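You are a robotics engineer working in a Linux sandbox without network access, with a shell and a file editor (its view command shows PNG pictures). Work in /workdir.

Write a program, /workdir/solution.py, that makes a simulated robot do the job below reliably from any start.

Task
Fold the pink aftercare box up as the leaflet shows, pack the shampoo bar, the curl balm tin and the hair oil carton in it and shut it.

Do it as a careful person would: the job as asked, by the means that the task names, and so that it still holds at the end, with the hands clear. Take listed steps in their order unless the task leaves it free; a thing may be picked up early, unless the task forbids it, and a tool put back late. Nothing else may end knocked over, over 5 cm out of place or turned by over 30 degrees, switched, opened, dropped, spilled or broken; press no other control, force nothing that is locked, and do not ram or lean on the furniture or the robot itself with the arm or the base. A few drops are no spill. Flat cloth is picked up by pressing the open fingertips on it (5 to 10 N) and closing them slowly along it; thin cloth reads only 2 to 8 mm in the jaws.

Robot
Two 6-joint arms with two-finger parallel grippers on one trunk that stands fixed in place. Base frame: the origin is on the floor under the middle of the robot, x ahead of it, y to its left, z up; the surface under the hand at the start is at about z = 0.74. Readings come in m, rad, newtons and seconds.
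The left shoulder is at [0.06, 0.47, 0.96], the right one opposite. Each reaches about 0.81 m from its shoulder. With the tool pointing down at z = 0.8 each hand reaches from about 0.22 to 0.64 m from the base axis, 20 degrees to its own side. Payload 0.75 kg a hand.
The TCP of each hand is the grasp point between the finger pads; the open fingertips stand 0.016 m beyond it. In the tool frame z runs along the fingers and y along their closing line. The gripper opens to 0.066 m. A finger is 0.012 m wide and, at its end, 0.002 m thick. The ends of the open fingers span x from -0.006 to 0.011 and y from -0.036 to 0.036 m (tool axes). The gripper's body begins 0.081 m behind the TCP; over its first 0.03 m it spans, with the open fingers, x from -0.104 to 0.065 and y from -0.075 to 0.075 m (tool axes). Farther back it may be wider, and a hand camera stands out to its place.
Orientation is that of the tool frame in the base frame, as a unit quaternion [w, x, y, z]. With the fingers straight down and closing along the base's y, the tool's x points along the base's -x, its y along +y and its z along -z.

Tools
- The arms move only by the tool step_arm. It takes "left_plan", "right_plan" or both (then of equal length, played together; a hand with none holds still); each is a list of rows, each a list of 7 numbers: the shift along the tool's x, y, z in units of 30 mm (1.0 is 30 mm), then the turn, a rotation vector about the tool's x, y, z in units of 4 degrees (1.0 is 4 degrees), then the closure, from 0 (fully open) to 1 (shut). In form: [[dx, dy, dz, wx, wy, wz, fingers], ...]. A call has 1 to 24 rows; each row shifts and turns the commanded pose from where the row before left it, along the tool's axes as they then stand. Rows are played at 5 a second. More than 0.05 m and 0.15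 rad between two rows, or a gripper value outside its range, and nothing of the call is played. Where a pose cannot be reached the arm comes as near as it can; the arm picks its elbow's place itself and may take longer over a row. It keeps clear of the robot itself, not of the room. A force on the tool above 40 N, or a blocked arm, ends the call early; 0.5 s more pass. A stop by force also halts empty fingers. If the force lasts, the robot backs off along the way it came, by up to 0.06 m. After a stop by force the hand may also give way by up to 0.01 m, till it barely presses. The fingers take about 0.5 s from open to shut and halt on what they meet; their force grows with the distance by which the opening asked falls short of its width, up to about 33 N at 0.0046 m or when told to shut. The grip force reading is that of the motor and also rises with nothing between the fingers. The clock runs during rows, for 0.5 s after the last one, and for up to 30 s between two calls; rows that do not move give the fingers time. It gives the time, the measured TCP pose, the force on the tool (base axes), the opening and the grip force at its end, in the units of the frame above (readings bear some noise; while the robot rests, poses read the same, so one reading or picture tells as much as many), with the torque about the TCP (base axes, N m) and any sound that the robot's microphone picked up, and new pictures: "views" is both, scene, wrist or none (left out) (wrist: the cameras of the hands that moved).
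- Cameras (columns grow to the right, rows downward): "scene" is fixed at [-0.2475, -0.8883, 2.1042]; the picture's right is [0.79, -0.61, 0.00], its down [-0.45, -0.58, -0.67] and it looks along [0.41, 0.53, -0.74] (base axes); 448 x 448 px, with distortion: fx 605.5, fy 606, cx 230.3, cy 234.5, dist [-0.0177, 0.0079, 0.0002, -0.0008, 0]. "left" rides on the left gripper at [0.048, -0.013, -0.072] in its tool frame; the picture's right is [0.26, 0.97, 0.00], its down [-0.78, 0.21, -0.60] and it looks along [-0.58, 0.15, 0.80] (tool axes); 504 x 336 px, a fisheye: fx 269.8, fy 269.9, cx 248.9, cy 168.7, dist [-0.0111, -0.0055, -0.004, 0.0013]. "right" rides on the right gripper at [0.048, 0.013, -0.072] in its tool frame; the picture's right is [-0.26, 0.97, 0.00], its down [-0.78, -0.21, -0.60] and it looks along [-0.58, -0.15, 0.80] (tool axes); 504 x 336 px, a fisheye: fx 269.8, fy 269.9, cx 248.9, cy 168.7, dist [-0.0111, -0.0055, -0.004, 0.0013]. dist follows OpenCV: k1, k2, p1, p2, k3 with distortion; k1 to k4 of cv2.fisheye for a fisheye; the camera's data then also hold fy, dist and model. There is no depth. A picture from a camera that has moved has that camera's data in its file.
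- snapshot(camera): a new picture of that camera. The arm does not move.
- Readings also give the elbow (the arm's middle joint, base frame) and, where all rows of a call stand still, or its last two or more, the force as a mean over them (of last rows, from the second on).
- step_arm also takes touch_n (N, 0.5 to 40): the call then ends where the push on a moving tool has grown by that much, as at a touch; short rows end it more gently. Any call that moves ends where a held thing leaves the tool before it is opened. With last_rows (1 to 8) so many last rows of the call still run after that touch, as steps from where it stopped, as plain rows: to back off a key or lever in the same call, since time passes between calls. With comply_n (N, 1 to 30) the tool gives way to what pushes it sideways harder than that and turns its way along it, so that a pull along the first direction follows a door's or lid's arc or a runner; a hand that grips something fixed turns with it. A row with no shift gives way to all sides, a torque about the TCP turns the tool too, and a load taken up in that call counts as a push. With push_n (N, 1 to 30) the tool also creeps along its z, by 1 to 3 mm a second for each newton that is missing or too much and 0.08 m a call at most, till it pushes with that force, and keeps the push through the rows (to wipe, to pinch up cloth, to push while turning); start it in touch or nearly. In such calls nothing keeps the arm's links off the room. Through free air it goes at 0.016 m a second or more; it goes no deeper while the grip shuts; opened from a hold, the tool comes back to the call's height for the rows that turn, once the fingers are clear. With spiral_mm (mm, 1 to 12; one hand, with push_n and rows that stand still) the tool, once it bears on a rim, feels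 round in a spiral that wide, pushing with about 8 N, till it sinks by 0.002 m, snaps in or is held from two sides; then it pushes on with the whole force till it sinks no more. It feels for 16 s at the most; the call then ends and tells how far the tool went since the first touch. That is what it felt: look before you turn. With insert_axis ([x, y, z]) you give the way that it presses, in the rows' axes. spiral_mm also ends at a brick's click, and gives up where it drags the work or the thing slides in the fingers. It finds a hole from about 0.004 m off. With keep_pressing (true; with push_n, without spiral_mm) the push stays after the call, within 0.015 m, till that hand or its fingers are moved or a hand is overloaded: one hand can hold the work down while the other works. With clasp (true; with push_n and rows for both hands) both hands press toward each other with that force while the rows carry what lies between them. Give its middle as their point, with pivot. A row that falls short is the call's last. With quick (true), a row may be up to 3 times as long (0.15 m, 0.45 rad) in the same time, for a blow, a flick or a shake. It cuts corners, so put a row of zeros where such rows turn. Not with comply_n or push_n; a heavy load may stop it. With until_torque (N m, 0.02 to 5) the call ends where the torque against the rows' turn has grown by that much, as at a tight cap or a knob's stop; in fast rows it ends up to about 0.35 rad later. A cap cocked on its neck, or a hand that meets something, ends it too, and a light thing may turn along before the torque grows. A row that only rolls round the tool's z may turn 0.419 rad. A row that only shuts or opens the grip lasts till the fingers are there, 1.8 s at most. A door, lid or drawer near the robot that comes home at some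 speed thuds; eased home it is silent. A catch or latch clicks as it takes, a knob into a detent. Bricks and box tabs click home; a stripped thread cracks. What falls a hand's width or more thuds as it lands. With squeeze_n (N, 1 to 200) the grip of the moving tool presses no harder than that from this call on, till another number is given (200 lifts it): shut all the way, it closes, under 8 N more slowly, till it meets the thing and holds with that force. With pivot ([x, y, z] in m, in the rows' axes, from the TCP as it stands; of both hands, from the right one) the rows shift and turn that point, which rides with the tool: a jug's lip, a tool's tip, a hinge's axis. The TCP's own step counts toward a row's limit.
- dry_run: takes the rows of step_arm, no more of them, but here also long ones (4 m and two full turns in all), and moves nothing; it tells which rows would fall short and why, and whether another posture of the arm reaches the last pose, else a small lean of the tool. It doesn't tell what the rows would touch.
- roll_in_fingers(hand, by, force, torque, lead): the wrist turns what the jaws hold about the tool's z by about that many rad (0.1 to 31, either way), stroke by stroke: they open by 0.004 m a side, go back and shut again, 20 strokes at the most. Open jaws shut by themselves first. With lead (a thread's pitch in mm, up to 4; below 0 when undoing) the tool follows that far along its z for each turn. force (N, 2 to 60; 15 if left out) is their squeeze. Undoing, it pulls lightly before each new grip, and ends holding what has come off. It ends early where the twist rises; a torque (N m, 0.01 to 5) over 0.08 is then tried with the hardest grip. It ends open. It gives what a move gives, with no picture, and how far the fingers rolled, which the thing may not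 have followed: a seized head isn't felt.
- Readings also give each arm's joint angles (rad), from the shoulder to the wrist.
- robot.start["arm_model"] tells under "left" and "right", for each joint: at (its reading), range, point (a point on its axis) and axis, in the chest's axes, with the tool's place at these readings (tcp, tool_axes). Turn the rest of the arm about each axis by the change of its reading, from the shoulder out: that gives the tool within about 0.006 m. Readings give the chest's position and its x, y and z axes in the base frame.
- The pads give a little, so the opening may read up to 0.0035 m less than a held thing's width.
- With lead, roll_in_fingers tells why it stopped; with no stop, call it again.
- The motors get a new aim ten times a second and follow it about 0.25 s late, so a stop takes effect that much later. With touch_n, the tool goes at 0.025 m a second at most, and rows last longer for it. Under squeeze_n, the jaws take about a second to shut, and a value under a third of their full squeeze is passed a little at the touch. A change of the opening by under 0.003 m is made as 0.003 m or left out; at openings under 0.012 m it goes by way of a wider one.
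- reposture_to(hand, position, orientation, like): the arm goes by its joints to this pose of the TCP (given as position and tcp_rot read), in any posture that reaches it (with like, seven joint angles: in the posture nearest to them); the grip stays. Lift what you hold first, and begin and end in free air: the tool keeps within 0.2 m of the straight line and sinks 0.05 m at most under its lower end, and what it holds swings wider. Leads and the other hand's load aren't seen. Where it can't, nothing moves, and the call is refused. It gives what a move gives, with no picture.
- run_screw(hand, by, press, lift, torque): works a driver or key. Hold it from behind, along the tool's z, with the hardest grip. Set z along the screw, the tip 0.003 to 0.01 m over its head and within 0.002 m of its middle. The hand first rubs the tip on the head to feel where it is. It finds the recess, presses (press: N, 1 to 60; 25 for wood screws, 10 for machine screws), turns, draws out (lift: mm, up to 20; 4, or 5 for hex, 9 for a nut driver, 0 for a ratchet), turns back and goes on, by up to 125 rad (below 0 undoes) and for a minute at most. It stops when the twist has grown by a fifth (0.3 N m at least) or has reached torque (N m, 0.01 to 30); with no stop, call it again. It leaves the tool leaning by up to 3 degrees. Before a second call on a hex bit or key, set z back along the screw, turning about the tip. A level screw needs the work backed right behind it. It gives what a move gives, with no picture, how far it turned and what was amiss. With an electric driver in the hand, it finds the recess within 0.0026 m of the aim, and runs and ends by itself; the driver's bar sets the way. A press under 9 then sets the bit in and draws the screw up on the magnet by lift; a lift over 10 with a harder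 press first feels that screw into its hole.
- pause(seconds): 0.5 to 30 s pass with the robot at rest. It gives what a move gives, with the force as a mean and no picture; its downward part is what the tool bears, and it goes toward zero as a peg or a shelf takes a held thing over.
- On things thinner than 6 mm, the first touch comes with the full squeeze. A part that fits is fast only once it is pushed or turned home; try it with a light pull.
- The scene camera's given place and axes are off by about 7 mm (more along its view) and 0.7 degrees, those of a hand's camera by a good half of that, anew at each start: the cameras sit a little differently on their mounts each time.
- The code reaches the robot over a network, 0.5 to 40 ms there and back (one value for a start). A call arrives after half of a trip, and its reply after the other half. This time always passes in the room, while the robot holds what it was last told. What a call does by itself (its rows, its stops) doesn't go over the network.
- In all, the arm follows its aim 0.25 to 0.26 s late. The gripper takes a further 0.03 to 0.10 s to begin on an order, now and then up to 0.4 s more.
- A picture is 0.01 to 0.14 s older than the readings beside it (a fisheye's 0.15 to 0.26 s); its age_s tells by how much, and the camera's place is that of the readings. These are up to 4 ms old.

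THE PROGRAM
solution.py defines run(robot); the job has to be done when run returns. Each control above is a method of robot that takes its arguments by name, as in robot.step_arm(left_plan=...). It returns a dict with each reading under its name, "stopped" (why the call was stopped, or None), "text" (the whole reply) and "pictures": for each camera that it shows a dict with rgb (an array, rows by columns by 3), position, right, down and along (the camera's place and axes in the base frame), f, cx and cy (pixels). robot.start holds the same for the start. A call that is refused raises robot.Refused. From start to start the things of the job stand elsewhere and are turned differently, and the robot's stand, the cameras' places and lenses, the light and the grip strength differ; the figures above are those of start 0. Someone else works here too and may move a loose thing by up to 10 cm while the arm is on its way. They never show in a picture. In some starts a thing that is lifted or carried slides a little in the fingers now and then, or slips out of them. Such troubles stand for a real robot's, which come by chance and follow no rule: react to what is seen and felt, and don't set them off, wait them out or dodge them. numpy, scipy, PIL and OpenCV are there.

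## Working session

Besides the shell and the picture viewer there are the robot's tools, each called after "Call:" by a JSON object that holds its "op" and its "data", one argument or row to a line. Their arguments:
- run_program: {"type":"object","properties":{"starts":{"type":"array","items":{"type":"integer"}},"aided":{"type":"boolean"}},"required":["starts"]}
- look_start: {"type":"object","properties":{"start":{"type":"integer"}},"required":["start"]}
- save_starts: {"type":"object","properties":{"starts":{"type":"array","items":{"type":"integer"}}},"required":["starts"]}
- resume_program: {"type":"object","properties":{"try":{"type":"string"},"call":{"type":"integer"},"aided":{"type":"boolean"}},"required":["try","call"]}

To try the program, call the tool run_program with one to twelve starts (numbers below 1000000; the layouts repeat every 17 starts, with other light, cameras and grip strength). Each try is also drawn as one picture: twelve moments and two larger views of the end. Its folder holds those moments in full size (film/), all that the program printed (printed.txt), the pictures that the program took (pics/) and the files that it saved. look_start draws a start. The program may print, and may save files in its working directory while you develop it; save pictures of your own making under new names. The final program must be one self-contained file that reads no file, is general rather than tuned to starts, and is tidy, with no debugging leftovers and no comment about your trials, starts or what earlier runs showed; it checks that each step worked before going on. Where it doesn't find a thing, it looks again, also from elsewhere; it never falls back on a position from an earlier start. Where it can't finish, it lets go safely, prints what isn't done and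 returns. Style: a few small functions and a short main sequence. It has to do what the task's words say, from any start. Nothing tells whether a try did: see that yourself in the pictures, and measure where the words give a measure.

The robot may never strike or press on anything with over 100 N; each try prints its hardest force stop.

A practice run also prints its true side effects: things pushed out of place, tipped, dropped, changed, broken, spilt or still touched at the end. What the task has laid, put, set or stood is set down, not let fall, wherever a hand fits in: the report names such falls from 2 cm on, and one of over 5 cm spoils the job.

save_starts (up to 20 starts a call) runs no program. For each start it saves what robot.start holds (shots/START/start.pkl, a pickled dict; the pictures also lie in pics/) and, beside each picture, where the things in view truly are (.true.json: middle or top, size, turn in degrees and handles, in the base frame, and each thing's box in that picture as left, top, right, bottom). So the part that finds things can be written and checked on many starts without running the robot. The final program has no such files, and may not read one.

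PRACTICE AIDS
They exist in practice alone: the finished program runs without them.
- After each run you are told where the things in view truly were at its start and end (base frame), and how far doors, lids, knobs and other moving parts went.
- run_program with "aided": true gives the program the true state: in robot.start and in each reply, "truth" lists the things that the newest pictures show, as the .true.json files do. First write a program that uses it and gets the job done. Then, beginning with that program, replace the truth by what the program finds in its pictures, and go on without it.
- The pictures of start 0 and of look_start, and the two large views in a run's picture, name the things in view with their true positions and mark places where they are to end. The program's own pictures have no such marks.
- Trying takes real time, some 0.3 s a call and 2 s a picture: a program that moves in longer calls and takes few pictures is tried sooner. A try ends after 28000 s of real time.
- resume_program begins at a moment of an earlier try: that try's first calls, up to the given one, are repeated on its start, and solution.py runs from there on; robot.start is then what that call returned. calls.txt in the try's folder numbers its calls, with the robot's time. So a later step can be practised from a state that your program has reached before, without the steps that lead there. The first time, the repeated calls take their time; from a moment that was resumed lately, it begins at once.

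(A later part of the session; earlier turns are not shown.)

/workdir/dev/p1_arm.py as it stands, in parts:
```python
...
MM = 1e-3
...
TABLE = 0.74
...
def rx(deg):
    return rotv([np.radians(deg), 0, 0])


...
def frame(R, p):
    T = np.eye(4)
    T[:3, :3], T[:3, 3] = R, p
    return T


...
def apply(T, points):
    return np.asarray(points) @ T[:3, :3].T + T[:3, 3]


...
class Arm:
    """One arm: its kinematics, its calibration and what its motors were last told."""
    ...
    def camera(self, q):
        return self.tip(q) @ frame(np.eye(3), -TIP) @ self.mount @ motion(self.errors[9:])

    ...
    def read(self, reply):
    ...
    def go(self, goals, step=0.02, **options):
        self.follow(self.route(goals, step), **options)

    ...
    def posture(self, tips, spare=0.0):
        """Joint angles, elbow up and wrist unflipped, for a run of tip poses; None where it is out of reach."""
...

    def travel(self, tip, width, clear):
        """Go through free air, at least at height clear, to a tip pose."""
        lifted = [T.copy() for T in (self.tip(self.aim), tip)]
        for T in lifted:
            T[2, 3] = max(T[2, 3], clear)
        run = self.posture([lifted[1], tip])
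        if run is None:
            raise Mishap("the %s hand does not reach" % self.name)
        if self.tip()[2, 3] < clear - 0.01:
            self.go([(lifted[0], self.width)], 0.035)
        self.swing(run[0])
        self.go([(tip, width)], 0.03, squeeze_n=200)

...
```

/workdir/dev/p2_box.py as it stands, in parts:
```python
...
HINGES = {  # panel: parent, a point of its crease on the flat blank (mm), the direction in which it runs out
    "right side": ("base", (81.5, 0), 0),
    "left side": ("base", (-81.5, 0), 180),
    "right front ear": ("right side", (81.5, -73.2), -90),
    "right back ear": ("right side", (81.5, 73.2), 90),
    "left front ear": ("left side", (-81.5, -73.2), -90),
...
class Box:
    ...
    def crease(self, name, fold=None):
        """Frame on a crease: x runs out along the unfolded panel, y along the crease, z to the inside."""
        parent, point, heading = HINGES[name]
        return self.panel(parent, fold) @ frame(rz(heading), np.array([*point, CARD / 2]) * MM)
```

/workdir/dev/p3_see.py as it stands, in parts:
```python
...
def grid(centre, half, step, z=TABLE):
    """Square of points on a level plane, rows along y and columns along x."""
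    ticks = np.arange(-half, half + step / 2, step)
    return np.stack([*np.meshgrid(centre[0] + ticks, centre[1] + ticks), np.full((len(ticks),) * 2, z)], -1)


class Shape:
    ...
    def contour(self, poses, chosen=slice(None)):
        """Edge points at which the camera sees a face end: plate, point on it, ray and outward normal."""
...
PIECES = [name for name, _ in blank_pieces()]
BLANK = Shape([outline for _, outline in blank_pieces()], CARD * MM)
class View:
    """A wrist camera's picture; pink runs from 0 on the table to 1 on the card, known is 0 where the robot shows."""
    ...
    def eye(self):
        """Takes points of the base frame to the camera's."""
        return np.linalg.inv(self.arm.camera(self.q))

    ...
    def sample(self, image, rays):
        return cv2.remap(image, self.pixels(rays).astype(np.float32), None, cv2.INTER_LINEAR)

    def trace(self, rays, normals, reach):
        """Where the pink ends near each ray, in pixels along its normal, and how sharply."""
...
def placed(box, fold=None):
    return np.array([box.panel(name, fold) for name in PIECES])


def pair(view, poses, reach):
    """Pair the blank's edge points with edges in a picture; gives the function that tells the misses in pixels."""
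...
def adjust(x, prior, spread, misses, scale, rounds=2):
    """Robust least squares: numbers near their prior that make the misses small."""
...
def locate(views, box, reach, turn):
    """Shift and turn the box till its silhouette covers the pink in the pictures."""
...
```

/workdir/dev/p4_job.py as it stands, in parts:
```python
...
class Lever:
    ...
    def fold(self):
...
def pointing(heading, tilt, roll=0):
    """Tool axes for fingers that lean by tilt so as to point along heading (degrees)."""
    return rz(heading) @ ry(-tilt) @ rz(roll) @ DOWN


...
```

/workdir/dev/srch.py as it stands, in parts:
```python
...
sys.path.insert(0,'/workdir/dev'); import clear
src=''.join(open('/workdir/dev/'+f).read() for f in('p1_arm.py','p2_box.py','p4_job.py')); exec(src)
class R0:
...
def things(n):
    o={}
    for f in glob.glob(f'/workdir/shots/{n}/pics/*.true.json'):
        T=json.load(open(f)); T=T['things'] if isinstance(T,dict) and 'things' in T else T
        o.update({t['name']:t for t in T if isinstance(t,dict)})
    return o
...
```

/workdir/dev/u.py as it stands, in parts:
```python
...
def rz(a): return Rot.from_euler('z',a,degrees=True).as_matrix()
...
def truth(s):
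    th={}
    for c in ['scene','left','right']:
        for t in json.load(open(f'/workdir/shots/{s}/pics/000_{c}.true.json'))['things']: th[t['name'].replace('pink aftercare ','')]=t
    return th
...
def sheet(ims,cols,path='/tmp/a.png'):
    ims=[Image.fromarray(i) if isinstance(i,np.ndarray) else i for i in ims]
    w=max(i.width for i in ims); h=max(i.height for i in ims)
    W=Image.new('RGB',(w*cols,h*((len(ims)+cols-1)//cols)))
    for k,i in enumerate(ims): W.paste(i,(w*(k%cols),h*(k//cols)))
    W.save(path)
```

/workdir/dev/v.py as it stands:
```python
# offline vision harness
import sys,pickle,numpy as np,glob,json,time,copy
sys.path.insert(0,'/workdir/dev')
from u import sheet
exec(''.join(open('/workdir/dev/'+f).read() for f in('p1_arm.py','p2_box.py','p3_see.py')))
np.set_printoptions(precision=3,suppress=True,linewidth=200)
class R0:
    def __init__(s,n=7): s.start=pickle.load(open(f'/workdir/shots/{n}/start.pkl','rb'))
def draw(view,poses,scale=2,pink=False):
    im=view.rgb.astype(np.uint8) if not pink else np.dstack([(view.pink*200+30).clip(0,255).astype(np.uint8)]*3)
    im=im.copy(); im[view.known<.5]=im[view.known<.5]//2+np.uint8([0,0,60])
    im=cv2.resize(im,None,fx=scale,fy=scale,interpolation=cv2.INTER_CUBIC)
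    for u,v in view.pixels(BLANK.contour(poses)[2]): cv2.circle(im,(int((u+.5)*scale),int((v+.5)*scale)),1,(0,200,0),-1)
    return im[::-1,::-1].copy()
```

```bash
cd /workdir/runs; for r in 042 044 049 050; do echo == $r; cut -c1-125 ${r}_start7/log.txt | head -42; done; tail -32 032_start7/solution.py | head -28
```

```text
== 042
318 l slid -22,-83,3 e8,8,0 w 49.1 g 0.0 F-3,6,8 (380 89 0 y-1 t0) rsi:80 lsi:82 rfe:81 rbe:82 lfe:80 lbe:82 fw:45 wt:17 iw:7
319 l slid -26,-87,3 e11,11,0 w 49.0 g 0.1 F-1,6,8 (376 85 0 y-1 t0)
320 l slid -31,-92,3 e10,9,0 w 49.1 g 0.1 F-1,6,9 (372 80 0 y-2 t0)
323   pic 0 (372 81 1 y-2 t0) rsi:80 lsi:82 rfe:81 rbe:82 lfe:80 lbe:82 fw:44 wt:17 iw:7 peak 16
DRAGGED 323
330 l holds 2,46,3 e2,0,-1 w 0.0 g 25.3 F-5,3,17 (372 81 0 y-2 t0)
334 r curl 20 86 in 20,86 out 69,66 | -48,-121,78 e2,1,0 w 53.1 g 0.0 F-3,-6,1 (372 80 0 y-2 t0) lsi:81 rfe:84 lfe:85 fw:68 w
335 r curl -14 89 in -14,86 out 38,65 | -51,-89,77 e-1,-0,-3 w 56.0 g 0.1 F-3,-8,1 (372 80 0 y-2 t0) rfe:90 lfe:90 fw:88 wt:2
336 r curl -25 81 in -25,78 out 30,58 | -50,-79,69 e-0,-0,-3 w 59.2 g 0.4 F-4,-7,3 (372 80 0 y-2 t0) rfe:95 lfe:95 fw:91 wt:3
337 r curl -32 72 in -31,69 out 26,54 | -50,-74,63 e-0,-1,-3 w 59.2 g 0.4 F-3,-6,6 (372 80 0 y-2 t0) rfe:98 lfe:99 wt:41 iw:2
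338 r curl -35 62 in -34,60 out 21,48 | -50,-70,55 e-0,-1,-2 w 56.4 g 0.2 F-4,-6,6 (372 80 0 y-2 t0) lfe:97 wt:42 iw:39
339 r curl -35 52 in -34,52 out 18,43 | -50,-68,49 e-0,-1,-0 w 52.6 g 0.5 F-3,-5,6 (372 80 0 y-2 t0) rsi:82 lsi:82 rfe:96 lfe
340 r curl -34 42 in -33,42 out 12,37 | -49,-66,41 e1,-0,-0 w 45.8 g 0.0 F-4,-6,8 (372 80 0 y-2 t0) rsi:83 lsi:83 rfe:94 lfe:
341 r curl -31 32 in -33,33 out 6,31 | -49,-63,34 e1,2,1 w 39.2 g 0.9 F-3,-5,8 (372 80 0 y-2 t0) rfe:92 lfe:92 wt:40 iw:89
342 r curl -26 24 in -29,28 out 3,28 | -49,-64,30 e1,2,4 w 31.9 g 1.2 F-2,-3,7 (372 80 0 y-2 t0) rsi:85 lsi:85 rfe:89 lfe:89 
343 r curl -18 21 in -22,26 out 1,26 | -49,-66,28 e1,3,5 w 23.2 g 12.4 F-1,-2,11 (372 80 0 y-2 t0) rsi:86 lsi:86 rfe:91 lfe:9
344 r curl -11 21 in -15,25 out 2,25 | -48,-70,26 e2,2,4 w 16.7 g 16.6 F-2,-1,10 (372 80 0 y-2 t0) rsi:87 lsi:87 rfe:90 lfe:9
345 r pinch in -8,17 out 1,17 | -48,-73,19 e2,0,-3 w 9.7 g 8.2 F-1,0,10 (373 80 0 y-2 t0) wt:56 iw:121
PINCHED 345
349 l ridge 59,-73,56 e-1,-0,1 w 0.0 g 25.0 F2,-1,1 (372 80 1 y-2 t0) rsi:88 lsi:88 wt:61 iw:119
RIDGE 349
350 l press 59,-73,54 e-1,-0,-1 w 0.0 g 25.2 F-7,5,15 (372 80 1 y-2 t0) wt:62 iw:118
351 KEY heard click, click
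351 TEXT heard: click, click
351 l press 59,-73,52 e-1,0,-3 w 0.0 g 25.5 F2,-1,21 (372 80 1 y-2 t0) wt:80 iw:100
352 l press 59,-73,52 e-1,0,-3 w 0.0 g 24.6 F-10,6,28 (372 80 1 y-2 t0)
353   pic 1 (372 80 1 y-1 t0) rsi:89 lsi:89 rfe:90 rbe:82 lfe:90 lbe:82 fw:90 wt:81 iw:99 peak 31
355 r open in -13,13 out 12,14 | -52,-74,15 e-0,-3,-8 w 24.9 g 0.0 F-0,1,-4 (372 80 0 y-1 t0) wt:80
356 r up in -15,77 out 10,77 | -50,-72,78 e1,-1,-3 w 24.9 g 0.1 F0,1,-3 (372 80 0 y-1 t0)
357   pic 2 (372 80 0 y-1 t0) rsi:89 lsi:89 rfe:90 rbe:82 lbe:82 fw:90 wt:80 iw:99 peak 11
== 044
389 r holds 0,-75,52 e-0,-2,-1 w 49.8 g 0.1 F-2,-2,13 (372 79 1 y-1 t0) rsi:89 lsi:89 rbe:82 lbe:82 fw:90 wt:80 iw:99 lf:30
395 l pinched 37,80,35 e-1,1,-3 w 2.1 g 17.3 F-2,2,1 (372 79 0 y-1 t0)
397 l turned 73,28,34 e-4,0,-2 w 3.6 g 17.1 F-8,7,2 (377 78 0 y-2 t0) rbe:163
399 l left 38,74,81 e0,1,-2 w 29.5 g 0.2 F-1,-0,-3 (375 79 1 y-1 t0) rbe:92
400   pic 0 (375 79 1 y-1 t0) rsi:89 lsi:89 rfe:90 rbe:92 lbe:82 fw:90 wt:80 iw:99 peak 18
405 l pinched -43,81,37 e-2,2,-3 w 2.4 g 13.3 F-2,0,1 (375 79 1 y-1 t0) lbe:80
== 049
555 l pinched 0,246,123 e0,0,-2 w 2.0 g 20.7 F-0,1,2 (376 77 1 y-1 t1) rsi:89 lsi:89 rfe:90 lfe:90 fw:90 wt:80 iw:100 rlw:83 
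556 l turn 60 2,231,132 e2,1,1 w 2.1 g 21.6 F-4,2,1 (376 77 1 y-1 t1) li:3 lf:57
557 l turn 85 1,225,129 e1,1,1 w 2.1 g 21.2 F-4,3,1 (375 77 1 y-1 t1) lf:82
558 l turn 105 1,220,125 e1,1,1 w 2.1 g 21.2 F-4,4,1 (375 77 2 y-1 t1) lf:102
559   pic 0 (375 77 2 y-1 t1) rsi:89 lsi:89 lbe:93 fw:90 wt:80 iw:100 bw:35 li:3 rlw:83 llw:69 lf:102 peak 6
561 l left 6,236,190 e1,2,-1 w 30.4 g 0.0 F0,-1,-4 (375 77 2 y-1 t1) rbe:92 li:1 lf:52
562   pic 1 (375 77 2 y-1 t1) rsi:89 lsi:89 rfe:90 lfe:90 lbe:93 fw:90 wt:80 iw:100 li:1 rlw:83 lf:52 peak 5
PINCHED 562
567 l curl 8 1,233,128 e1,0,2 w 38.6 g 0.1 F0,1,2 (376 77 2 y-1 t1) lf:55
568 l curl -5 3,223,123 e3,2,2 w 32.6 g 0.9 F0,3,4 (376 77 2 y-1 t1) lf:52
569 l curl -16 8,223,119 e8,10,5 w 27.0 g 0.5 F1,8,10 (381 73 2 y-1 t1)
570 l curl -25 10,226,109 e10,18,4 w 19.5 g 0.2 F-3,14,13 (384 68 2 y-1 t1) fw:90
571 l curl -30 13,229,102 e13,21,5 w 7.6 g 0.1 F-1,17,12 (387 65 1 y-1 t1)
573   pic 2 (387 65 1 y-1 t1) rsi:89 lsi:89 rbe:92 lbe:93 fw:90 wt:80 iw:101 li:1 rlw:83 llw:69 lf:52 peak 21
574 l left -12,286,156 e0,-1,-1 w 42.7 g 0.1 F0,-1,-4 (376 75 1 y0 t1) fw:90
575   pic 3 (376 75 1 y0 t1) rsi:89 lsi:89 rfe:90 lfe:90 lbe:93 fw:90 wt:80 iw:101 li:1 rlw:83 lf:52 peak 4
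SQUEEZED 575
581 l down 65,208,3 e-1,1,-0 w 65.7 g 0.6 F1,-2,5 (376 76 1 y0 t1) bw:1 li:-0
584 l jaws 64 63,207,12 e-1,0,-0 w 65.0 g 0.0 F2,-2,20 (376 76 2 y0 t1)
585 l jaws 54 53,206,18 e-2,-1,-0 w 53.1 g 0.0 F3,-1,13 (376 76 2 y-1 t1) rlw:102
586 l jaws 38 48,207,14 e-0,-0,-0 w 36.8 g 0.0 F7,-3,11 (376 76 2 y-1 t1) rlw:122
587 l jaws 26 44,207,11 e1,0,0 w 25.5 g 0.1 F5,-1,13 (375 76 2 y0 t1) rlw:144
588 l jaws 17 41,207,8 e2,0,0 w 16.5 g 0.1 F6,-1,13 (375 76 2 y0 t1) rlw:159
590   pic 4 (375 76 2 y0 t1) lsi:89 rfe:90 rbe:92 fw:90 wt:80 iw:101 rlw:159 llw:69 lf:52 peak 22
593 l off 66,209,80 e0,2,-4 w 64.8 g 0.0 F0,1,-3 (374 78 2 y0 t1) rlw:92
594   pic 5 (374 78 2 y0 t1) rsi:89 lsi:89 rfe:90 rbe:92 lbe:93 fw:90 wt:80 iw:101 rlw:92 lf:52 peak 13
FLATTENED 594
600 l down -67,208,4 e-1,1,1 w 64.8 g 0.1 F-0,-0,3 (374 78 2 y0 t1)
602 l jaws 64 -65,209,13 e-2,2,-0 w 64.1 g 0.0 F-4,1,19 (374 78 2 y0 t1) llw:72
603 l jaws 54 -57,209,19 e-2,2,0 w 54.2 g 0.1 F-4,1,20 (374 78 2 y0 t1) llw:98
604 l jaws 38 -53,209,14 e-4,2,0 w 38.8 g 0.1 F-7,0,20 (374 78 2 y0 t1) llw:117
605 l jaws 26 -49,209,10 e-6,2,-0 w 24.5 g 0.0 F-8,2,24 (374 78 2 y0 t1) llw:142
606 l jaws 17 -47,209,8 e-7,2,0 w 16.2 g 0.1 F-8,3,22 (374 78 2 y0 t1) llw:158
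608   pic 6 (374 78 2 y0 t1) lsi:89 rfe:90 lbe:93 fw:90 wt:80 iw:101 bw:1 rlw:92 llw:158 lf:52 peak 25
611 l off -66,208,86 e0,1,1 w 65.2 g 0.0 F-0,-1,-4 (377 76 2 y-1 t1) bw:3 llw:90
612   pic 7 (377 76 2 y-1 t1) rsi:89 lsi:89 rfe:90 lfe:90 lbe:93 fw:90 wt:80 iw:101 llw:90 lf:52 peak 18
FLATTENED 612
== 050
617   pic 0 (376 76 0 y-1 t0) lsi:89 rfe:90 lfe:90 lbe:93 fw:90 wt:78 iw:101 bw:3 llw:90 lf:52 peak 4
623 r holds -32,-75,20 e-2,-2,-3 w 8.5 g 22.5 F0,0,10 (377 74 0 y-1 t0) rsi:89 iw:102
629 l pinched 0,277,25 e0,-1,-3 w 2.1 g 19.7 F-1,-0,1 (377 74 0 y-1 t0) rlw:92
630 l turned -1,254,13 e-1,-1,-1 w 2.1 g 20.1 F-3,1,7 (376 75 0 y0 t0) lf:136
632 l left 0,289,72 e-0,-1,-4 w 30.4 g 0.1 F1,-1,-4 (376 74 0 y0 t0) lf:72
633   pic 1 (376 74 0 y0 t0) rsi:89 lsi:89 rfe:90 lbe:93 fw:90 wt:78 iw:102 rlw:92 llw:90 lf:72 peak 12
PINCHED 633
642 l jaws 64 -1,256,13 e-1,1,-0 w 65.0 g 0.2 F-6,3,20 (376 74 0 y0 t0)
643 l jaws 54 0,248,19 e-0,1,0 w 54.0 g 0.1 F-3,4,18 (376 74 0 y0 t0) bw:-0 lf:98
644 l jaws 38 -1,244,14 e-1,4,0 w 39.1 g 0.1 F-4,4,21 (376 74 0 y0 t0) lf:117
645 l jaws 26 -1,240,11 e-1,4,0 w 25.1 g 0.1 F-4,7,18 (376 74 0 y0 t0) lf:142
646 l jaws 9 -1,235,6 e-1,7,0 w 8.8 g 0.1 F-3,6,20 (376 74 0 y0 t0) lf:168
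648   pic 2 (376 74 0 y0 t0) rsi:89 lsi:89 rfe:90 fw:90 wt:78 iw:102 rlw:92 llw:90 lf:168 peak 24
651 l off 2,259,64 e2,1,0 w 65.0 g 0.0 F0,1,-4 (377 73 0 y-1 t0) lf:97
652   pic 3 (377 73 0 y-1 t0) rsi:89 lsi:89 rfe:90 lbe:93 fw:90 wt:78 iw:102 rlw:92 llw:90 lf:97 peak 18
FLATTENED 652
653 r tilted -33,-75,20 e-1,-1,-4 w 8.5 g 22.8 F1,3,11 (377 73 8 y-1 t6)
654   pic 4 (377 73 8 y-1 t6) rsi:89 lsi:89 rfe:90 lbe:93 fw:90 wt:78 iw:102 rlw:92 llw:90 lf:97 peak 12
661 l under 2,225,25 e2,0,0 w 65.0 g 0.0 F-2,1,2 (378 73 9 y-1 t6) bw:2 lf:96
663 r level -32,-74,20 e-1,-4,-4 w 8.5 g 22.5 F-4,-8,7 (377 72 0 y0 t0) bw:13
664 l raise 25 0 0,208,93 e0,0,-3 w 65.0 g 0.1 F0,-0,-4 (377 72 0 y0 t0) li:2
665 l raise 45 0 0,174,144 e-0,1,-1 w 65.0 g 0.1 F-0,0,-5 (377 72 1 y0 t0) li:4
666 l raise 65 0 0,124,179 e0,-1,-0 w 65.1 g 0.2 F0,-0,-5 (377 72 1 y0 t0) li:7
667 l raise 80 0 -1,82,196 e-1,-0,3 w 65.1 g 0.7 F-3,3,0 (377 72 1 y-1 t0) fw:90 li:9
668 l raise 90 0 -1,52,197 e-1,-0,2 w 65.1 g 0.4 F-4,2,0 (377 72 1 y-1 t0)
669 l raise 90 15 -2,21,192 e-2,1,1 w 65.1 g 0.4 F-3,4,0 (377 72 1 y-1 t0) li:14
670   pic 5 (377 72 1 y-1 t0) rsi:89 lsi:89 rfe:90 lbe:93 fw:90 wt:78 iw:102 li:14 rlw:92 llw:90 lf:96 peak 11
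672 l off 1,254,168 e1,-1,-1 w 65.0 g 0.0 F1,-1,-2 (377 72 0 y-1 t0) li:2
673   pic 6 (377 72 0 y-1 t0) rsi:89 lsi:89 rfe:90 lfe:90 lbe:93 fw:90 wt:78 iw:102 li:2 rlw:92 lf:96 peak 10
    for i in range(4):
        before=job.box.fold[name]
        if before>goal: break
        Lever(job.left,job.box.crease(name),L,before,v,flip).run()
        job.look(job.left,'both')
        if before>55: break
def roll(job):
    for i in range(5):
        before=job.box.fold['wall top']+job.box.fold['inner wall']
        if before>80: break
        F=job.box.crease('wall top')@frame(np.eye(3),[3.45*MM,0,0])
        Lever(job.left,F,50,before,0,-1,24).run()
        job.look(job.left,'both')
        if before>60: break
N0=158
VERB=1
def run(robot):
    job=Job(robot); a=job.left
    for name,flip,last in(('left side',-1,14),('right side',1,12)):
        L=Lever(a,job.box.crease(name),49.3,76,0,flip); L.inside=46
        alight(a,L.pose(1,66),OPEN,TABLE+.09); a.press(17)
        L.jaws(20,64,squeeze_n=200); L.jaws(42,56); L.jaws(42,26,.003)
        for w in (20,17,last):
            for k in range(2):
                try:
                    L.jaws(42,w,.002,wait=2); break
                except Mishap as e:
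                    say('MISHAP',e); log('after',a); a.push=np.array([0,0,-15.])
```

```bash
cd /workdir/dev; cat >> p3_see.py <<'E'


def agreement(views, box, names, fold=None):
    """How far the pictures bear out the edges of some panels: a score, and the most that it could be."""
    poses, chosen, total = placed(box, fold), np.isin(PIECES, names)[BLANK.piece], np.zeros(2)
    for view in views:
        _, _, rays, normals = BLANK.contour(view.eye() @ poses, chosen)
        if len(rays):
            offset, drop = view.trace(rays, normals, 2)
            known = view.sample(view.known, rays[:, None])[:, 0]
            total += known @ (np.clip(drop / 0.35, 0, 1) * np.exp(-offset ** 2 / 4)), known.sum()
    return total


def scan(views, box, name):
    """Try all angles of one crease."""
    family = [name]
    for child, (parent, _, _) in HINGES.items():
        family += [child] * (parent in family)

    def merit(angle):
        score, most = agreement(views, box, family, {name: angle})
        return score - 0.35 * most - 0.03 * abs(angle - box.fold[name])

    step = 1 if name in ("back wall", "lid") else 2
    box.fold[name] = max(np.arange(-40 if "ear" in name else -4, 130, step), key=merit)


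def refine(views, box, names, reaches):
    x = prior = np.array([box.x, box.y, box.yaw] + [box.fold[name] for name in names], float)

    def misses(x):
        box.x, box.y, box.yaw = x[:3]
        box.fold.update(zip(names, x[3:]))
        poses = placed(box)
        return np.concatenate([blank(eye @ poses) for eye, blank in pairs])

    for reach in reaches:
        pairs = [(view.eye(), pair(view, view.eye() @ placed(box), reach)) for view in views]
        x = adjust(x, prior, np.r_[0.01, 0.01, 3, [3] * len(names)], misses, reach / 4)


def fit_box(views, box, names):
    """Measure the box's place and all its folds; those named may be far from what is expected."""
    locate(views, box, 0.13, 20)
    refine(views, box, [], (10, 5, 3))
    for name in list(names) * min(len(names), 2):
        scan(views, box, name)
    refine(views, box, list(HINGES), (4, 3, 2))
    score, most = agreement(views, box, PIECES)
    return score / max(most, 100)
E
cat > /tmp/t.py <<'E'
exec(open('/workdir/dev/v.py').read())
from u import truth
ims=[]
for s in range(17):
    rb=R0(s); a=Arm(rb,'right'); th=truth(s); c=np.array(th['curl balm tin']['centre'])
    v=View(a,c[:2]); G=grid(c,.13,.001,.764)
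    ims.append(v.sample(v.rgb,apply(v.eye(),G)).astype(np.uint8)[::-1])
sheet(ims,6)
E
python3 /tmp/t.py
```

```text
(no output)
```

View /tmp/a.png

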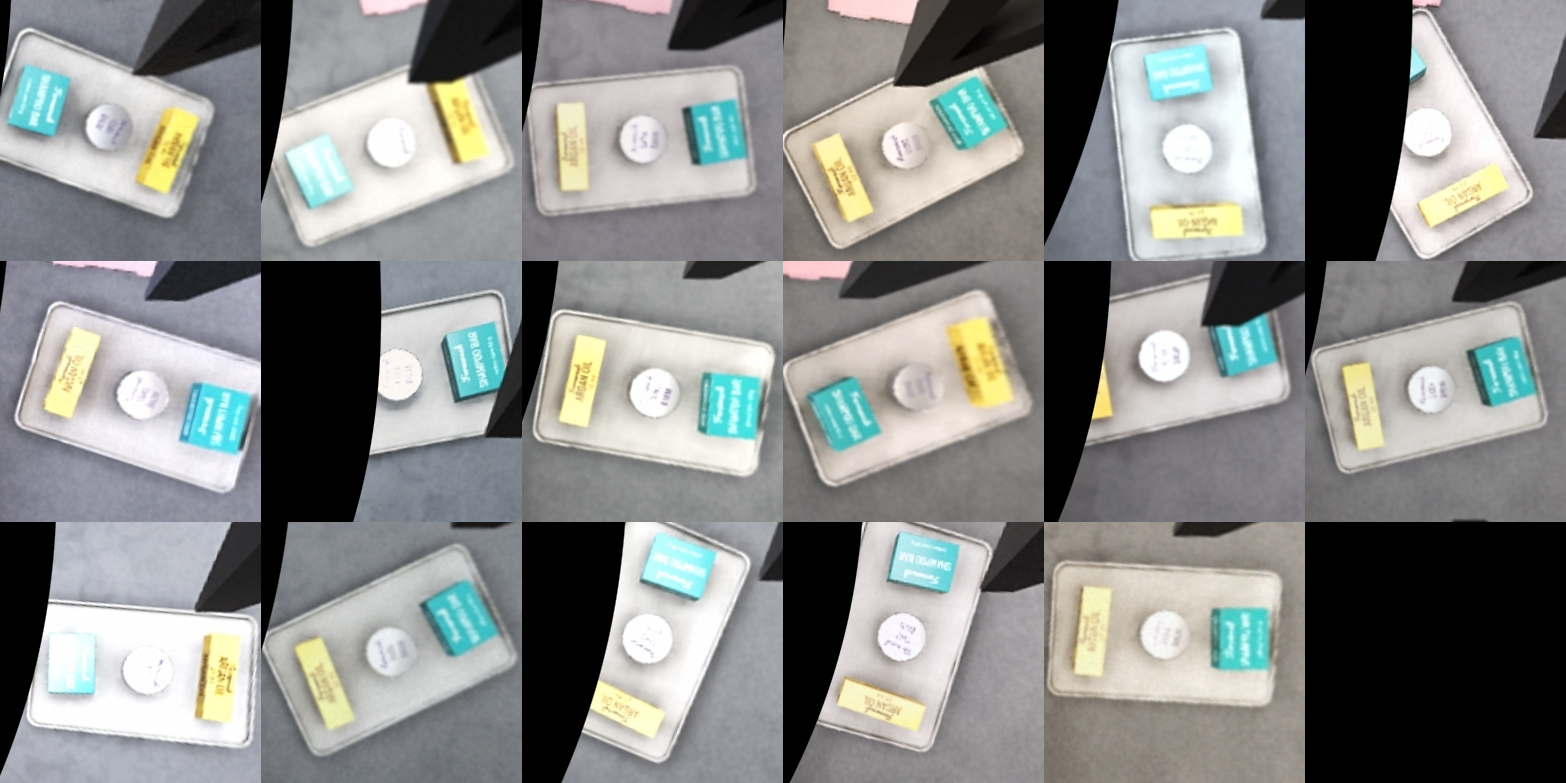

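```bash
cd /workdir/dev; cat >> p3_see.py <<'E'


GOODS = {  # length and width (mm), colour axis (None: bare metal), place in the box (mm) and turn
    "shampoo bar": ((62, 48), (-1, 0.5, 0.5), (-30, -21), 0),
    "curl balm tin": ((50, 50), None, (-22, 35), 0),
    "hair oil carton": ((88, 28), (0.3, 0.3, -0.6), (41, 2), 90),
}
THICK = 0.02
TRAY = TABLE + 0.004


def find_block(view, size, tint, points):
    """Middle and turn of the coloured patch that has the size of a block."""
    colour = view.sample(view.rgb, apply(view.eye(), points)) - view.table
    mask = (colour @ tint > 18) & (colour[..., 1] > colour[..., 0] - 40)
    mask = cv2.morphologyEx(mask.astype(np.uint8), cv2.MORPH_CLOSE, np.ones((3, 3)))
    for blob in sorted(cv2.findContours(mask, cv2.RETR_EXTERNAL, cv2.CHAIN_APPROX_NONE)[0], key=len, reverse=True):
        rim = points[blob[:, 0, 1], blob[:, 0, 0], :2].astype(np.float32)
        middle, sides, turn = cv2.minAreaRect(rim)
        away = np.array([*middle, TRAY]) - view.arm.camera(view.q)[:3, 3]
        sides = (sides - np.abs(rz(-turn) @ away / away[2])[:2] * THICK) / MM
        if np.abs(np.sort(sides)[::-1] - size).max() < 9:
            return np.array([*middle, turn if sides[0] > sides[1] else turn + 90])
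    return None


def find_disc(view, radius, points):
    """Middle of the best circle of edges with a radius in steps of the grid."""
    grey = cv2.GaussianBlur(view.sample(view.rgb, apply(view.eye(), points)).mean(2), (0, 0), 1)
    gy, gx = np.gradient(grey)
    edges = (gx + 1j * gy) ** 2 / (gx ** 2 + gy ** 2 + 9)
    y, x = np.mgrid[-radius - 4:radius + 5, -radius - 4:radius + 5]
    ring = np.exp(-(np.hypot(x, y) - radius) ** 2 / 2)
    ring = ring / ring.sum() * np.exp(2j * np.arctan2(y, x))
    score = cv2.filter2D(edges.real, -1, ring.real) + cv2.filter2D(edges.imag, -1, ring.imag)
    row, column = np.unravel_index(score.argmax(), score.shape)
    log_score(score, row, column)
    return np.array([*points[row, column, :2], 0]) if score.max() > 0.4 else None


def find_good(view, name, centre, half):
    """Place and turn of one of the goods near a point, or None."""
    size, tint = GOODS[name][:2]
    if tint is None:
        return find_disc(view, size[0] // 2, grid(centre, half, MM, TRAY + THICK))
    return find_block(view, size, tint, grid(centre, half, MM, TRAY + THICK / 2))
E
cat >> v.py <<'E'
def log_score(score,r,c):
    global SC
    s=score.copy(); s[max(r-20,0):r+20,max(c-20,0):c+20]=0; SC=(round(float(score.max()),2),round(float(s.max()),2))
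E
cat > /tmp/t.py <<'E'
exec(open('/workdir/dev/v.py').read())
from u import truth
for s in range(17):
  rb=R0(s); th=truth(s); o=[]
  for H in ('right','left'):
    a=Arm(rb,H); v=View(a,(.42,-.2)); t=time.time()
    for n in GOODS:
        g=find_good(v,n,(.42,-.2),.3); c=th[n]
        o.append('-' if g is None else '(%d %d %d)'%(*(g[:2]-c['centre'][:2])*1e3,(g[2]-c['yaw']+90)%180-90 if 'tin' not in n else 0))
    o.append(str(SC)+' |')
  print(s,*o,round(time.time()-t,1))
E
python3 /tmp/t.py
```

```text
0 (-15 8 -3) (-20 1 0) (-27 3 -3) (0.62, 0.4) | (11 1 -2) (138 275 0) - (0.42, 0.37) | 0.1
1 (0 -11 0) (0 -11 0) (4 -15 0) (0.67, 0.44) | - (1 13 0) - (0.65, 0.46) | 0.1
2 (-8 -7 2) (-13 -8 0) (-5 -11 1) (0.64, 0.37) | - (-8 14 0) (-3 12 -1) (0.77, 0.39) | 0.1
3 (-6 -21 -3) (-4 -15 0) (-5 -12 -3) (0.52, 0.46) | - (-152 39 0) - (0.42, 0.41) | 0.1
4 (18 -18 -2) (13 -17 0) (13 -21 -3) (0.78, 0.4) | (-10 8 -1) (-16 14 0) - (0.63, 0.39) | 0.1
5 - (-8 -1 0) (-6 -1 0) (0.71, 0.41) | (2 -5 3) (3 -1 0) - (0.58, 0.37) | 0.1
6 (17 -1 1) (13 -3 0) (11 -5 1) (0.7, 0.35) | - (75 174 0) (-10 -11 -2) (0.4, 0.38) | 0.1
7 (12 17 -2) (5 16 0) - (0.63, 0.42) | - - - (0.37, 0.37) | 0.1
8 (6 -5 -1) (2 0 0) (4 0 -1) (0.74, 0.38) | - (7 -15 0) (8 -19 1) (0.71, 0.44) | 0.1
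9 (10 -3 4) (6 4 0) (5 9 5) (0.51, 0.39) | (-5 21 0) (-9 27 0) - (0.54, 0.37) | 0.1
10 (-1 29 -2) (-9 36 0) - (0.94, 0.43) | (25 11 1) (25 15 0) - (0.73, 0.37) | 0.2
11 (-2 0 0) (-7 3 0) (0 2 0) (0.63, 0.39) | - (-7 -3 0) (-8 -1 -2) (0.81, 0.47) | 0.1
12 (19 -29 7) (18 -15 0) (21 -11 7) (0.45, 0.37) | (0 -9 3) (-3 0 0) - (0.72, 0.47) | 0.1
13 (1 2 2) (0 1 0) (1 -3 2) (0.71, 0.42) | - (22 10 0) (22 7 4) (0.64, 0.44) | 0.1
14 (0 15 -2) (-4 14 0) - (0.83, 0.38) | (-12 11 1) (-12 17 0) (-9 14 2) (0.54, 0.43) | 0.1
15 (-10 17 0) (-14 16 0) (-9 15 1) (0.64, 0.37) | (1 -20 0) (1 -23 0) - (0.59, 0.44) | 0.1
16 (-5 13 -3) (-9 18 0) (-8 20 -3) (0.67, 0.36) | - (2 6 0) - (0.68, 0.36) | 0.1
```

```bash
cd /workdir/dev
python3 - <<'E'
s=open('p3_see.py').read()
a=s.index("    ring = np.exp(-(np.hypot"); b=s.index("def find_good")
s=s[:a]+'''    ring, bearing = np.exp(-(np.hypot(x, y) - radius) ** 2 / 3), np.arctan2(y, x)
    scores = []
    for middle in np.arange(6) * np.pi / 3:
        arc = ring * (np.cos(bearing - middle) > 0.8)
        arc = arc / arc.sum() * np.exp(2j * bearing)
        scores.append(cv2.filter2D(edges.real, -1, arc.real) + cv2.filter2D(edges.imag, -1, arc.imag))
    score = np.sort(scores, 0)[:3].mean(0)
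    row, column = np.unravel_index(score.argmax(), score.shape)
    log_score(score, row, column)
    return np.array([*points[row, column, :2], 0]) if score.max() > 0.27 else None


'''+s[b:]
s=s.replace("(gx ** 2 + gy ** 2 + 9)","(gx ** 2 + gy ** 2 + 5)")
open('p3_see.py','w').write(s)
E
python3 /tmp/t.py
```

```text
0 (-15 8 -3) (-21 1 0) (-27 3 -3) (0.56, 0.26) | (11 1 -2) - - (0.25, 0.23) | 0.4
1 (0 -11 0) (0 -12 0) (4 -15 0) (0.64, 0.4) | - (0 16 0) - (0.57, 0.29) | 0.4
2 (-8 -7 2) (-13 -8 0) (-5 -11 1) (0.6, 0.22) | - (-8 14 0) (-3 12 -1) (0.72, 0.34) | 0.4
3 (-6 -21 -3) (-11 -16 0) (-5 -12 -3) (0.39, 0.39) | - (-30 24 0) - (0.38, 0.25) | 0.4
4 (18 -18 -2) (13 -17 0) (13 -21 -3) (0.71, 0.35) | (-10 8 -1) (-16 13 0) - (0.51, 0.23) | 0.4
5 - (-8 -1 0) (-6 -1 0) (0.65, 0.31) | (2 -5 3) (4 0 0) - (0.47, 0.24) | 0.4
6 (17 -1 1) (12 -2 0) (11 -5 1) (0.63, 0.24) | - (-117 225 0) (-10 -11 -2) (0.29, 0.25) | 0.4
7 (12 17 -2) (6 16 0) - (0.43, 0.22) | - - - (0.21, 0.21) | 0.4
8 (6 -5 -1) (2 0 0) (4 0 -1) (0.7, 0.3) | - (7 -14 0) (8 -19 1) (0.55, 0.26) | 0.4
9 (10 -3 4) (6 4 0) (5 9 5) (0.37, 0.28) | (-5 21 0) (-12 28 0) - (0.4, 0.23) | 0.4
10 (-1 29 -2) (-9 36 0) - (0.92, 0.33) | (25 11 1) (24 15 0) - (0.63, 0.18) | 0.3
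11 (-2 0 0) (-7 3 0) (0 2 0) (0.64, 0.3) | - (-7 -2 0) (-8 -1 -2) (0.74, 0.26) | 0.4
12 (19 -29 7) (17 -20 0) (21 -11 7) (0.3, 0.25) | (0 -9 3) (-3 0 0) - (0.62, 0.31) | 0.3
13 (1 2 2) (-1 1 0) (1 -3 2) (0.64, 0.33) | - (23 13 0) (22 7 4) (0.52, 0.37) | 0.4
14 (0 15 -2) (-4 13 0) - (0.77, 0.25) | (-12 11 1) (-12 17 0) (-9 14 2) (0.45, 0.3) | 0.3
15 (-10 17 0) (-15 16 0) (-9 15 1) (0.61, 0.23) | (1 -20 0) (1 -23 0) - (0.49, 0.26) | 0.3
16 (-5 13 -3) (-9 18 0) (-8 20 -3) (0.64, 0.25) | - (3 7 0) - (0.48, 0.22) | 0.4
```

```bash
cd /workdir/dev; python3 - <<'E'
s=open('p3_see.py').read()
s=s.replace("""    grey = cv2.GaussianBlur(view.sample(view.rgb, apply(view.eye(), points)).mean(2), (0, 0), 1)
    gy, gx = np.gradient(grey)
""","""    colour = cv2.GaussianBlur(view.sample(view.rgb, apply(view.eye(), points)), (0, 0), 1)
    gy, gx = np.gradient(colour.mean(2))
    inside = cv2.blur(colour, (radius, radius)) / view.table
    plain = (np.ptp(inside, axis=2) < 0.17 * inside.max(2)) & (inside.min(2) > 0.85)
""").replace("[:3].mean(0)","[:4].mean(0) * plain").replace("> 0.27 else","> 0.3 else")
open('p3_see.py','w').write(s)
s=open('p1_arm.py').read()
s=s.replace('''    def travel(self, tip, width, clear):''','''    def travel(self, tip, width, clear, **options):''').replace("self.go([(tip, width)], 0.03, squeeze_n=200)","self.go([(tip, width)], 0.03, squeeze_n=200, **options)")
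open('p1_arm.py','w').write(s)
E
python3 /tmp/t.py | awk '{print}' | sed 's/([-0-9 ]*) //g'
cat > /tmp/t2.py <<'E'
exec(open('/workdir/dev/srch.py').read())
sh=np.array([.06,-.47])
for n in range(17):
    T=things(n); o=[]
    for g in ('shampoo bar','curl balm tin','hair oil carton'):
        t=T[g]; d=np.array(t['centre'][:2])-sh; r=np.linalg.norm(d); h=np.degrees(np.arctan2(d[1],d[0]))
        best=None
        for lean in (0,5,10,15,20,25):
            ok=[(y,tl) for y in ((t['yaw'],t['yaw']+180) if 'tin' not in g else (h,)) for tl in (0,14,28) for s in(1,-1) for ro in (0,180) if RA.posture([frame(rz(y)@rx(s*lean)@pointing(0,tl,ro),[*t['centre'][:2],z]) for z in(.755,.82)],.05) is not None]
            if ok: break
        o.append('%.2f rel%4d lean%2d tilts %s'%(r,(t['yaw']-h+90)%180-90,lean,sorted({k[1] for k in ok})))
    tr=T['goods tray']; C=np.array([[x,y] for x in(-.07,.07) for y in(-.1175,.1175)])@rz(tr['yaw'])[:2,:2].T+tr['centre'][:2]
    print(n,' | '.join(o),'tray top corner',C[C[:,1].argmax()].round(2))
E
python3 /tmp/t2.py
```

```text
0 (0.59, 0.32) | - - (0.28, 0.26) | 0.4
1 (0.65, 0.43) | - - (0.6, 0.28) | 0.4
2 (0.63, 0.2) | - (0.75, 0.36) | 0.4
3 (0.42, 0.41) | - - (0.4, 0.27) | 0.4
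4 (0.73, 0.36) | - (0.56, 0.28) | 0.4
5 - (0.67, 0.34) | - (0.53, 0.28) | 0.4
6 (0.65, 0.22) | - - (0.3, 0.26) | 0.4
7 - (0.51, 0.19) | - - - (0.27, 0.21) | 0.4
8 (0.71, 0.31) | - (0.61, 0.34) | 0.4
9 (0.41, 0.23) | - (0.45, 0.27) | 0.4
10 - (0.92, 0.28) | - (0.67, 0.23) | 0.4
11 (0.65, 0.32) | - (0.78, 0.36) | 0.5
12 (0.36, 0.28) | - (0.69, 0.35) | 0.4
13 (0.66, 0.36) | - (0.58, 0.38) | 0.4
14 - (0.79, 0.3) | (0.5, 0.36) | 0.4
15 (0.63, 0.25) | - (0.54, 0.32) | 0.4
16 (0.65, 0.3) | - - (0.58, 0.27) | 0.5
0 0.40 rel  44 lean 0 tilts [0, 14, 28] | 0.45 rel  40 lean 0 tilts [0, 14] | 0.51 rel  50 lean 0 tilts [0, 14, 28] tray top corner [ 0.38 -0.18]Traceback (most recent call last):
  File "/tmp/t2.py", line 12, in <module>
    tr=T['goods tray']; C=np.array([[x,y] for x in(-.07,.07) for y in(-.1175,.1175)])@rz(tr['yaw'])[:2,:2].T+tr['centre'][:2]
       ~^^^^^^^^^^^^^^
KeyError: 'goods tray'
```

```bash
cd /workdir/dev; sed -i "s/tr=T\['goods tray'\]/tr=[t for k,t in T.items() if 'tray' in k or 'dish' in k or 'plate' in k] or print(list(T)); tr=tr[0] if tr else T['curl balm tin']/" /tmp/t2.py; python3 /tmp/t2.py
cat > /tmp/t3.py <<'E'
exec(open('/workdir/dev/v.py').read())
ims=[]
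def log_score(score,r,c): ims.append((score*400).clip(0,255).astype(np.uint8)[::-1])
for s in (1,3,12):
    rb=R0(s); a=Arm(rb,'right'); v=View(a,(.42,-.2)); G=grid((.42,-.25),.2,MM,.764)
    ims.append(v.sample(v.rgb,apply(v.eye(),G)).astype(np.uint8)[::-1]); find_good(v,'curl balm tin',(.42,-.25),.2)
sheet(ims[::2]+ims[1::2],3)
E
python3 /tmp/t3.py
```

```text
0 0.40 rel  44 lean 0 tilts [0, 14, 28] | 0.45 rel  40 lean 0 tilts [0, 14] | 0.51 rel  50 lean 0 tilts [0, 14, 28] tray top corner [ 0.38 -0.18]
['pink aftercare box', 'shampoo bar', 'pink aftercare box inside', 'curl balm tin', 'hair oil carton', 'pink aftercare box left side', 'pink aftercare box left front ear', 'pink aftercare box left back ear', 'pink aftercare box front wall', 'pink aftercare box wall top', 'pink aftercare box back wall', 'pink aftercare box inner wall', 'pink aftercare box right side', 'pink aftercare box right front ear', 'pink aftercare box left lid wing', 'pink aftercare box right back ear']
1 0.27 rel  85 lean 0 tilts [0, 14, 28] | 0.34 rel  74 lean 0 tilts [0, 14] | 0.42 rel  81 lean 0 tilts [0, 14, 28] tray top corner [ 0.46 -0.21]
2 0.55 rel  65 lean 0 tilts [0, 14, 28] | 0.48 rel  49 lean 0 tilts [0, 14, 28] | 0.42 rel  48 lean 0 tilts [0, 14, 28] tray top corner [ 0.56 -0.1 ]
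3 0.47 rel -78 lean 0 tilts [0, 14, 28] | 0.40 rel -89 lean 0 tilts [0, 14] | 0.32 rel -82 lean 0 tilts [0, 14, 28] tray top corner [ 0.5 -0.2]
4 0.42 rel -21 lean 0 tilts [0, 14, 28] | 0.40 rel -23 lean 0 tilts [0, 14] | 0.39 rel  -7 lean 0 tilts [0, 14, 28] tray top corner [ 0.47 -0.18]
5 0.45 rel -11 lean 0 tilts [0, 14, 28] | 0.44 rel -13 lean 0 tilts [0, 14] | 0.44 rel   1 lean 0 tilts [0, 14, 28] tray top corner [ 0.42 -0.08]
6 0.53 rel  48 lean 0 tilts [0, 14, 28] | 0.47 rel  29 lean 0 tilts [0, 14, 28] | 0.43 rel  27 lean 0 tilts [0, 14, 28] tray top corner [ 0.37 -0.11]
7 0.48 rel  81 lean 0 tilts [0, 14, 28] | 0.40 rel  67 lean 0 tilts [0, 14] | 0.33 rel  69 lean 0 tilts [0, 14, 28] tray top corner [ 0.52 -0.19]
8 0.52 rel  57 lean 0 tilts [0, 14, 28] | 0.46 rel  39 lean 0 tilts [0, 14] | 0.41 rel  37 lean 0 tilts [0, 14, 28] tray top corner [ 0.33 -0.12]
9 0.53 rel  66 lean 0 tilts [0, 14, 28] | 0.60 rel  58 lean 0 tilts [14, 28] | 0.67 rel  65 lean15 tilts [28] tray top corner [0.61 0.01]
10 0.56 rel  60 lean 0 tilts [0, 14, 28] | 0.50 rel  43 lean 0 tilts [0, 14, 28] | 0.44 rel  43 lean 0 tilts [0, 14, 28] tray top corner [0.47 0.02]
11 0.54 rel  69 lean 0 tilts [0, 14, 28] | 0.47 rel  53 lean 0 tilts [0, 14, 28] | 0.40 rel  53 lean 0 tilts [0, 14, 28] tray top corner [ 0.5  -0.06]
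12 0.41 rel  33 lean 0 tilts [0, 14, 28] | 0.46 rel  30 lean 0 tilts [0, 14] | 0.51 rel  42 lean 0 tilts [0, 14, 28] tray top corner [ 0.3  -0.08]
13 0.49 rel  87 lean 0 tilts [0, 14, 28] | 0.41 rel  73 lean 0 tilts [0, 14] | 0.34 rel  77 lean 0 tilts [0, 14, 28] tray top corner [ 0.5  -0.14]
14 0.49 rel -59 lean 0 tilts [0, 14, 28] | 0.42 rel -66 lean 0 tilts [0, 14] | 0.36 rel -55 lean 0 tilts [0, 14, 28] tray top corner [ 0.37 -0.07]
15 0.48 rel -57 lean 0 tilts [0, 14, 28] | 0.42 rel -64 lean 0 tilts [0, 14] | 0.36 rel -53 lean 0 tilts [0, 14, 28] tray top corner [ 0.35 -0.07]
['pink aftercare box', 'shampoo bar', 'pink aftercare box inside', 'curl balm tin', 'hair oil carton', 'pink aftercare box back wall', 'pink aftercare box left side', 'pink aftercare box left back ear', 'pink aftercare box front wall', 'pink aftercare box right side', 'pink aftercare box left front ear', 'pink aftercare box right back ear', 'pink aftercare box wall top', 'pink aftercare box lid', 'pink aftercare box inner wall', 'pink aftercare box right front ear']
16 0.52 rel  51 lean 0 tilts [0, 14, 28] | 0.47 rel  33 lean 0 tilts [0, 14, 28] | 0.42 rel  30 lean 0 tilts [0, 14, 28] tray top corner [ 0.27 -0.04]
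```

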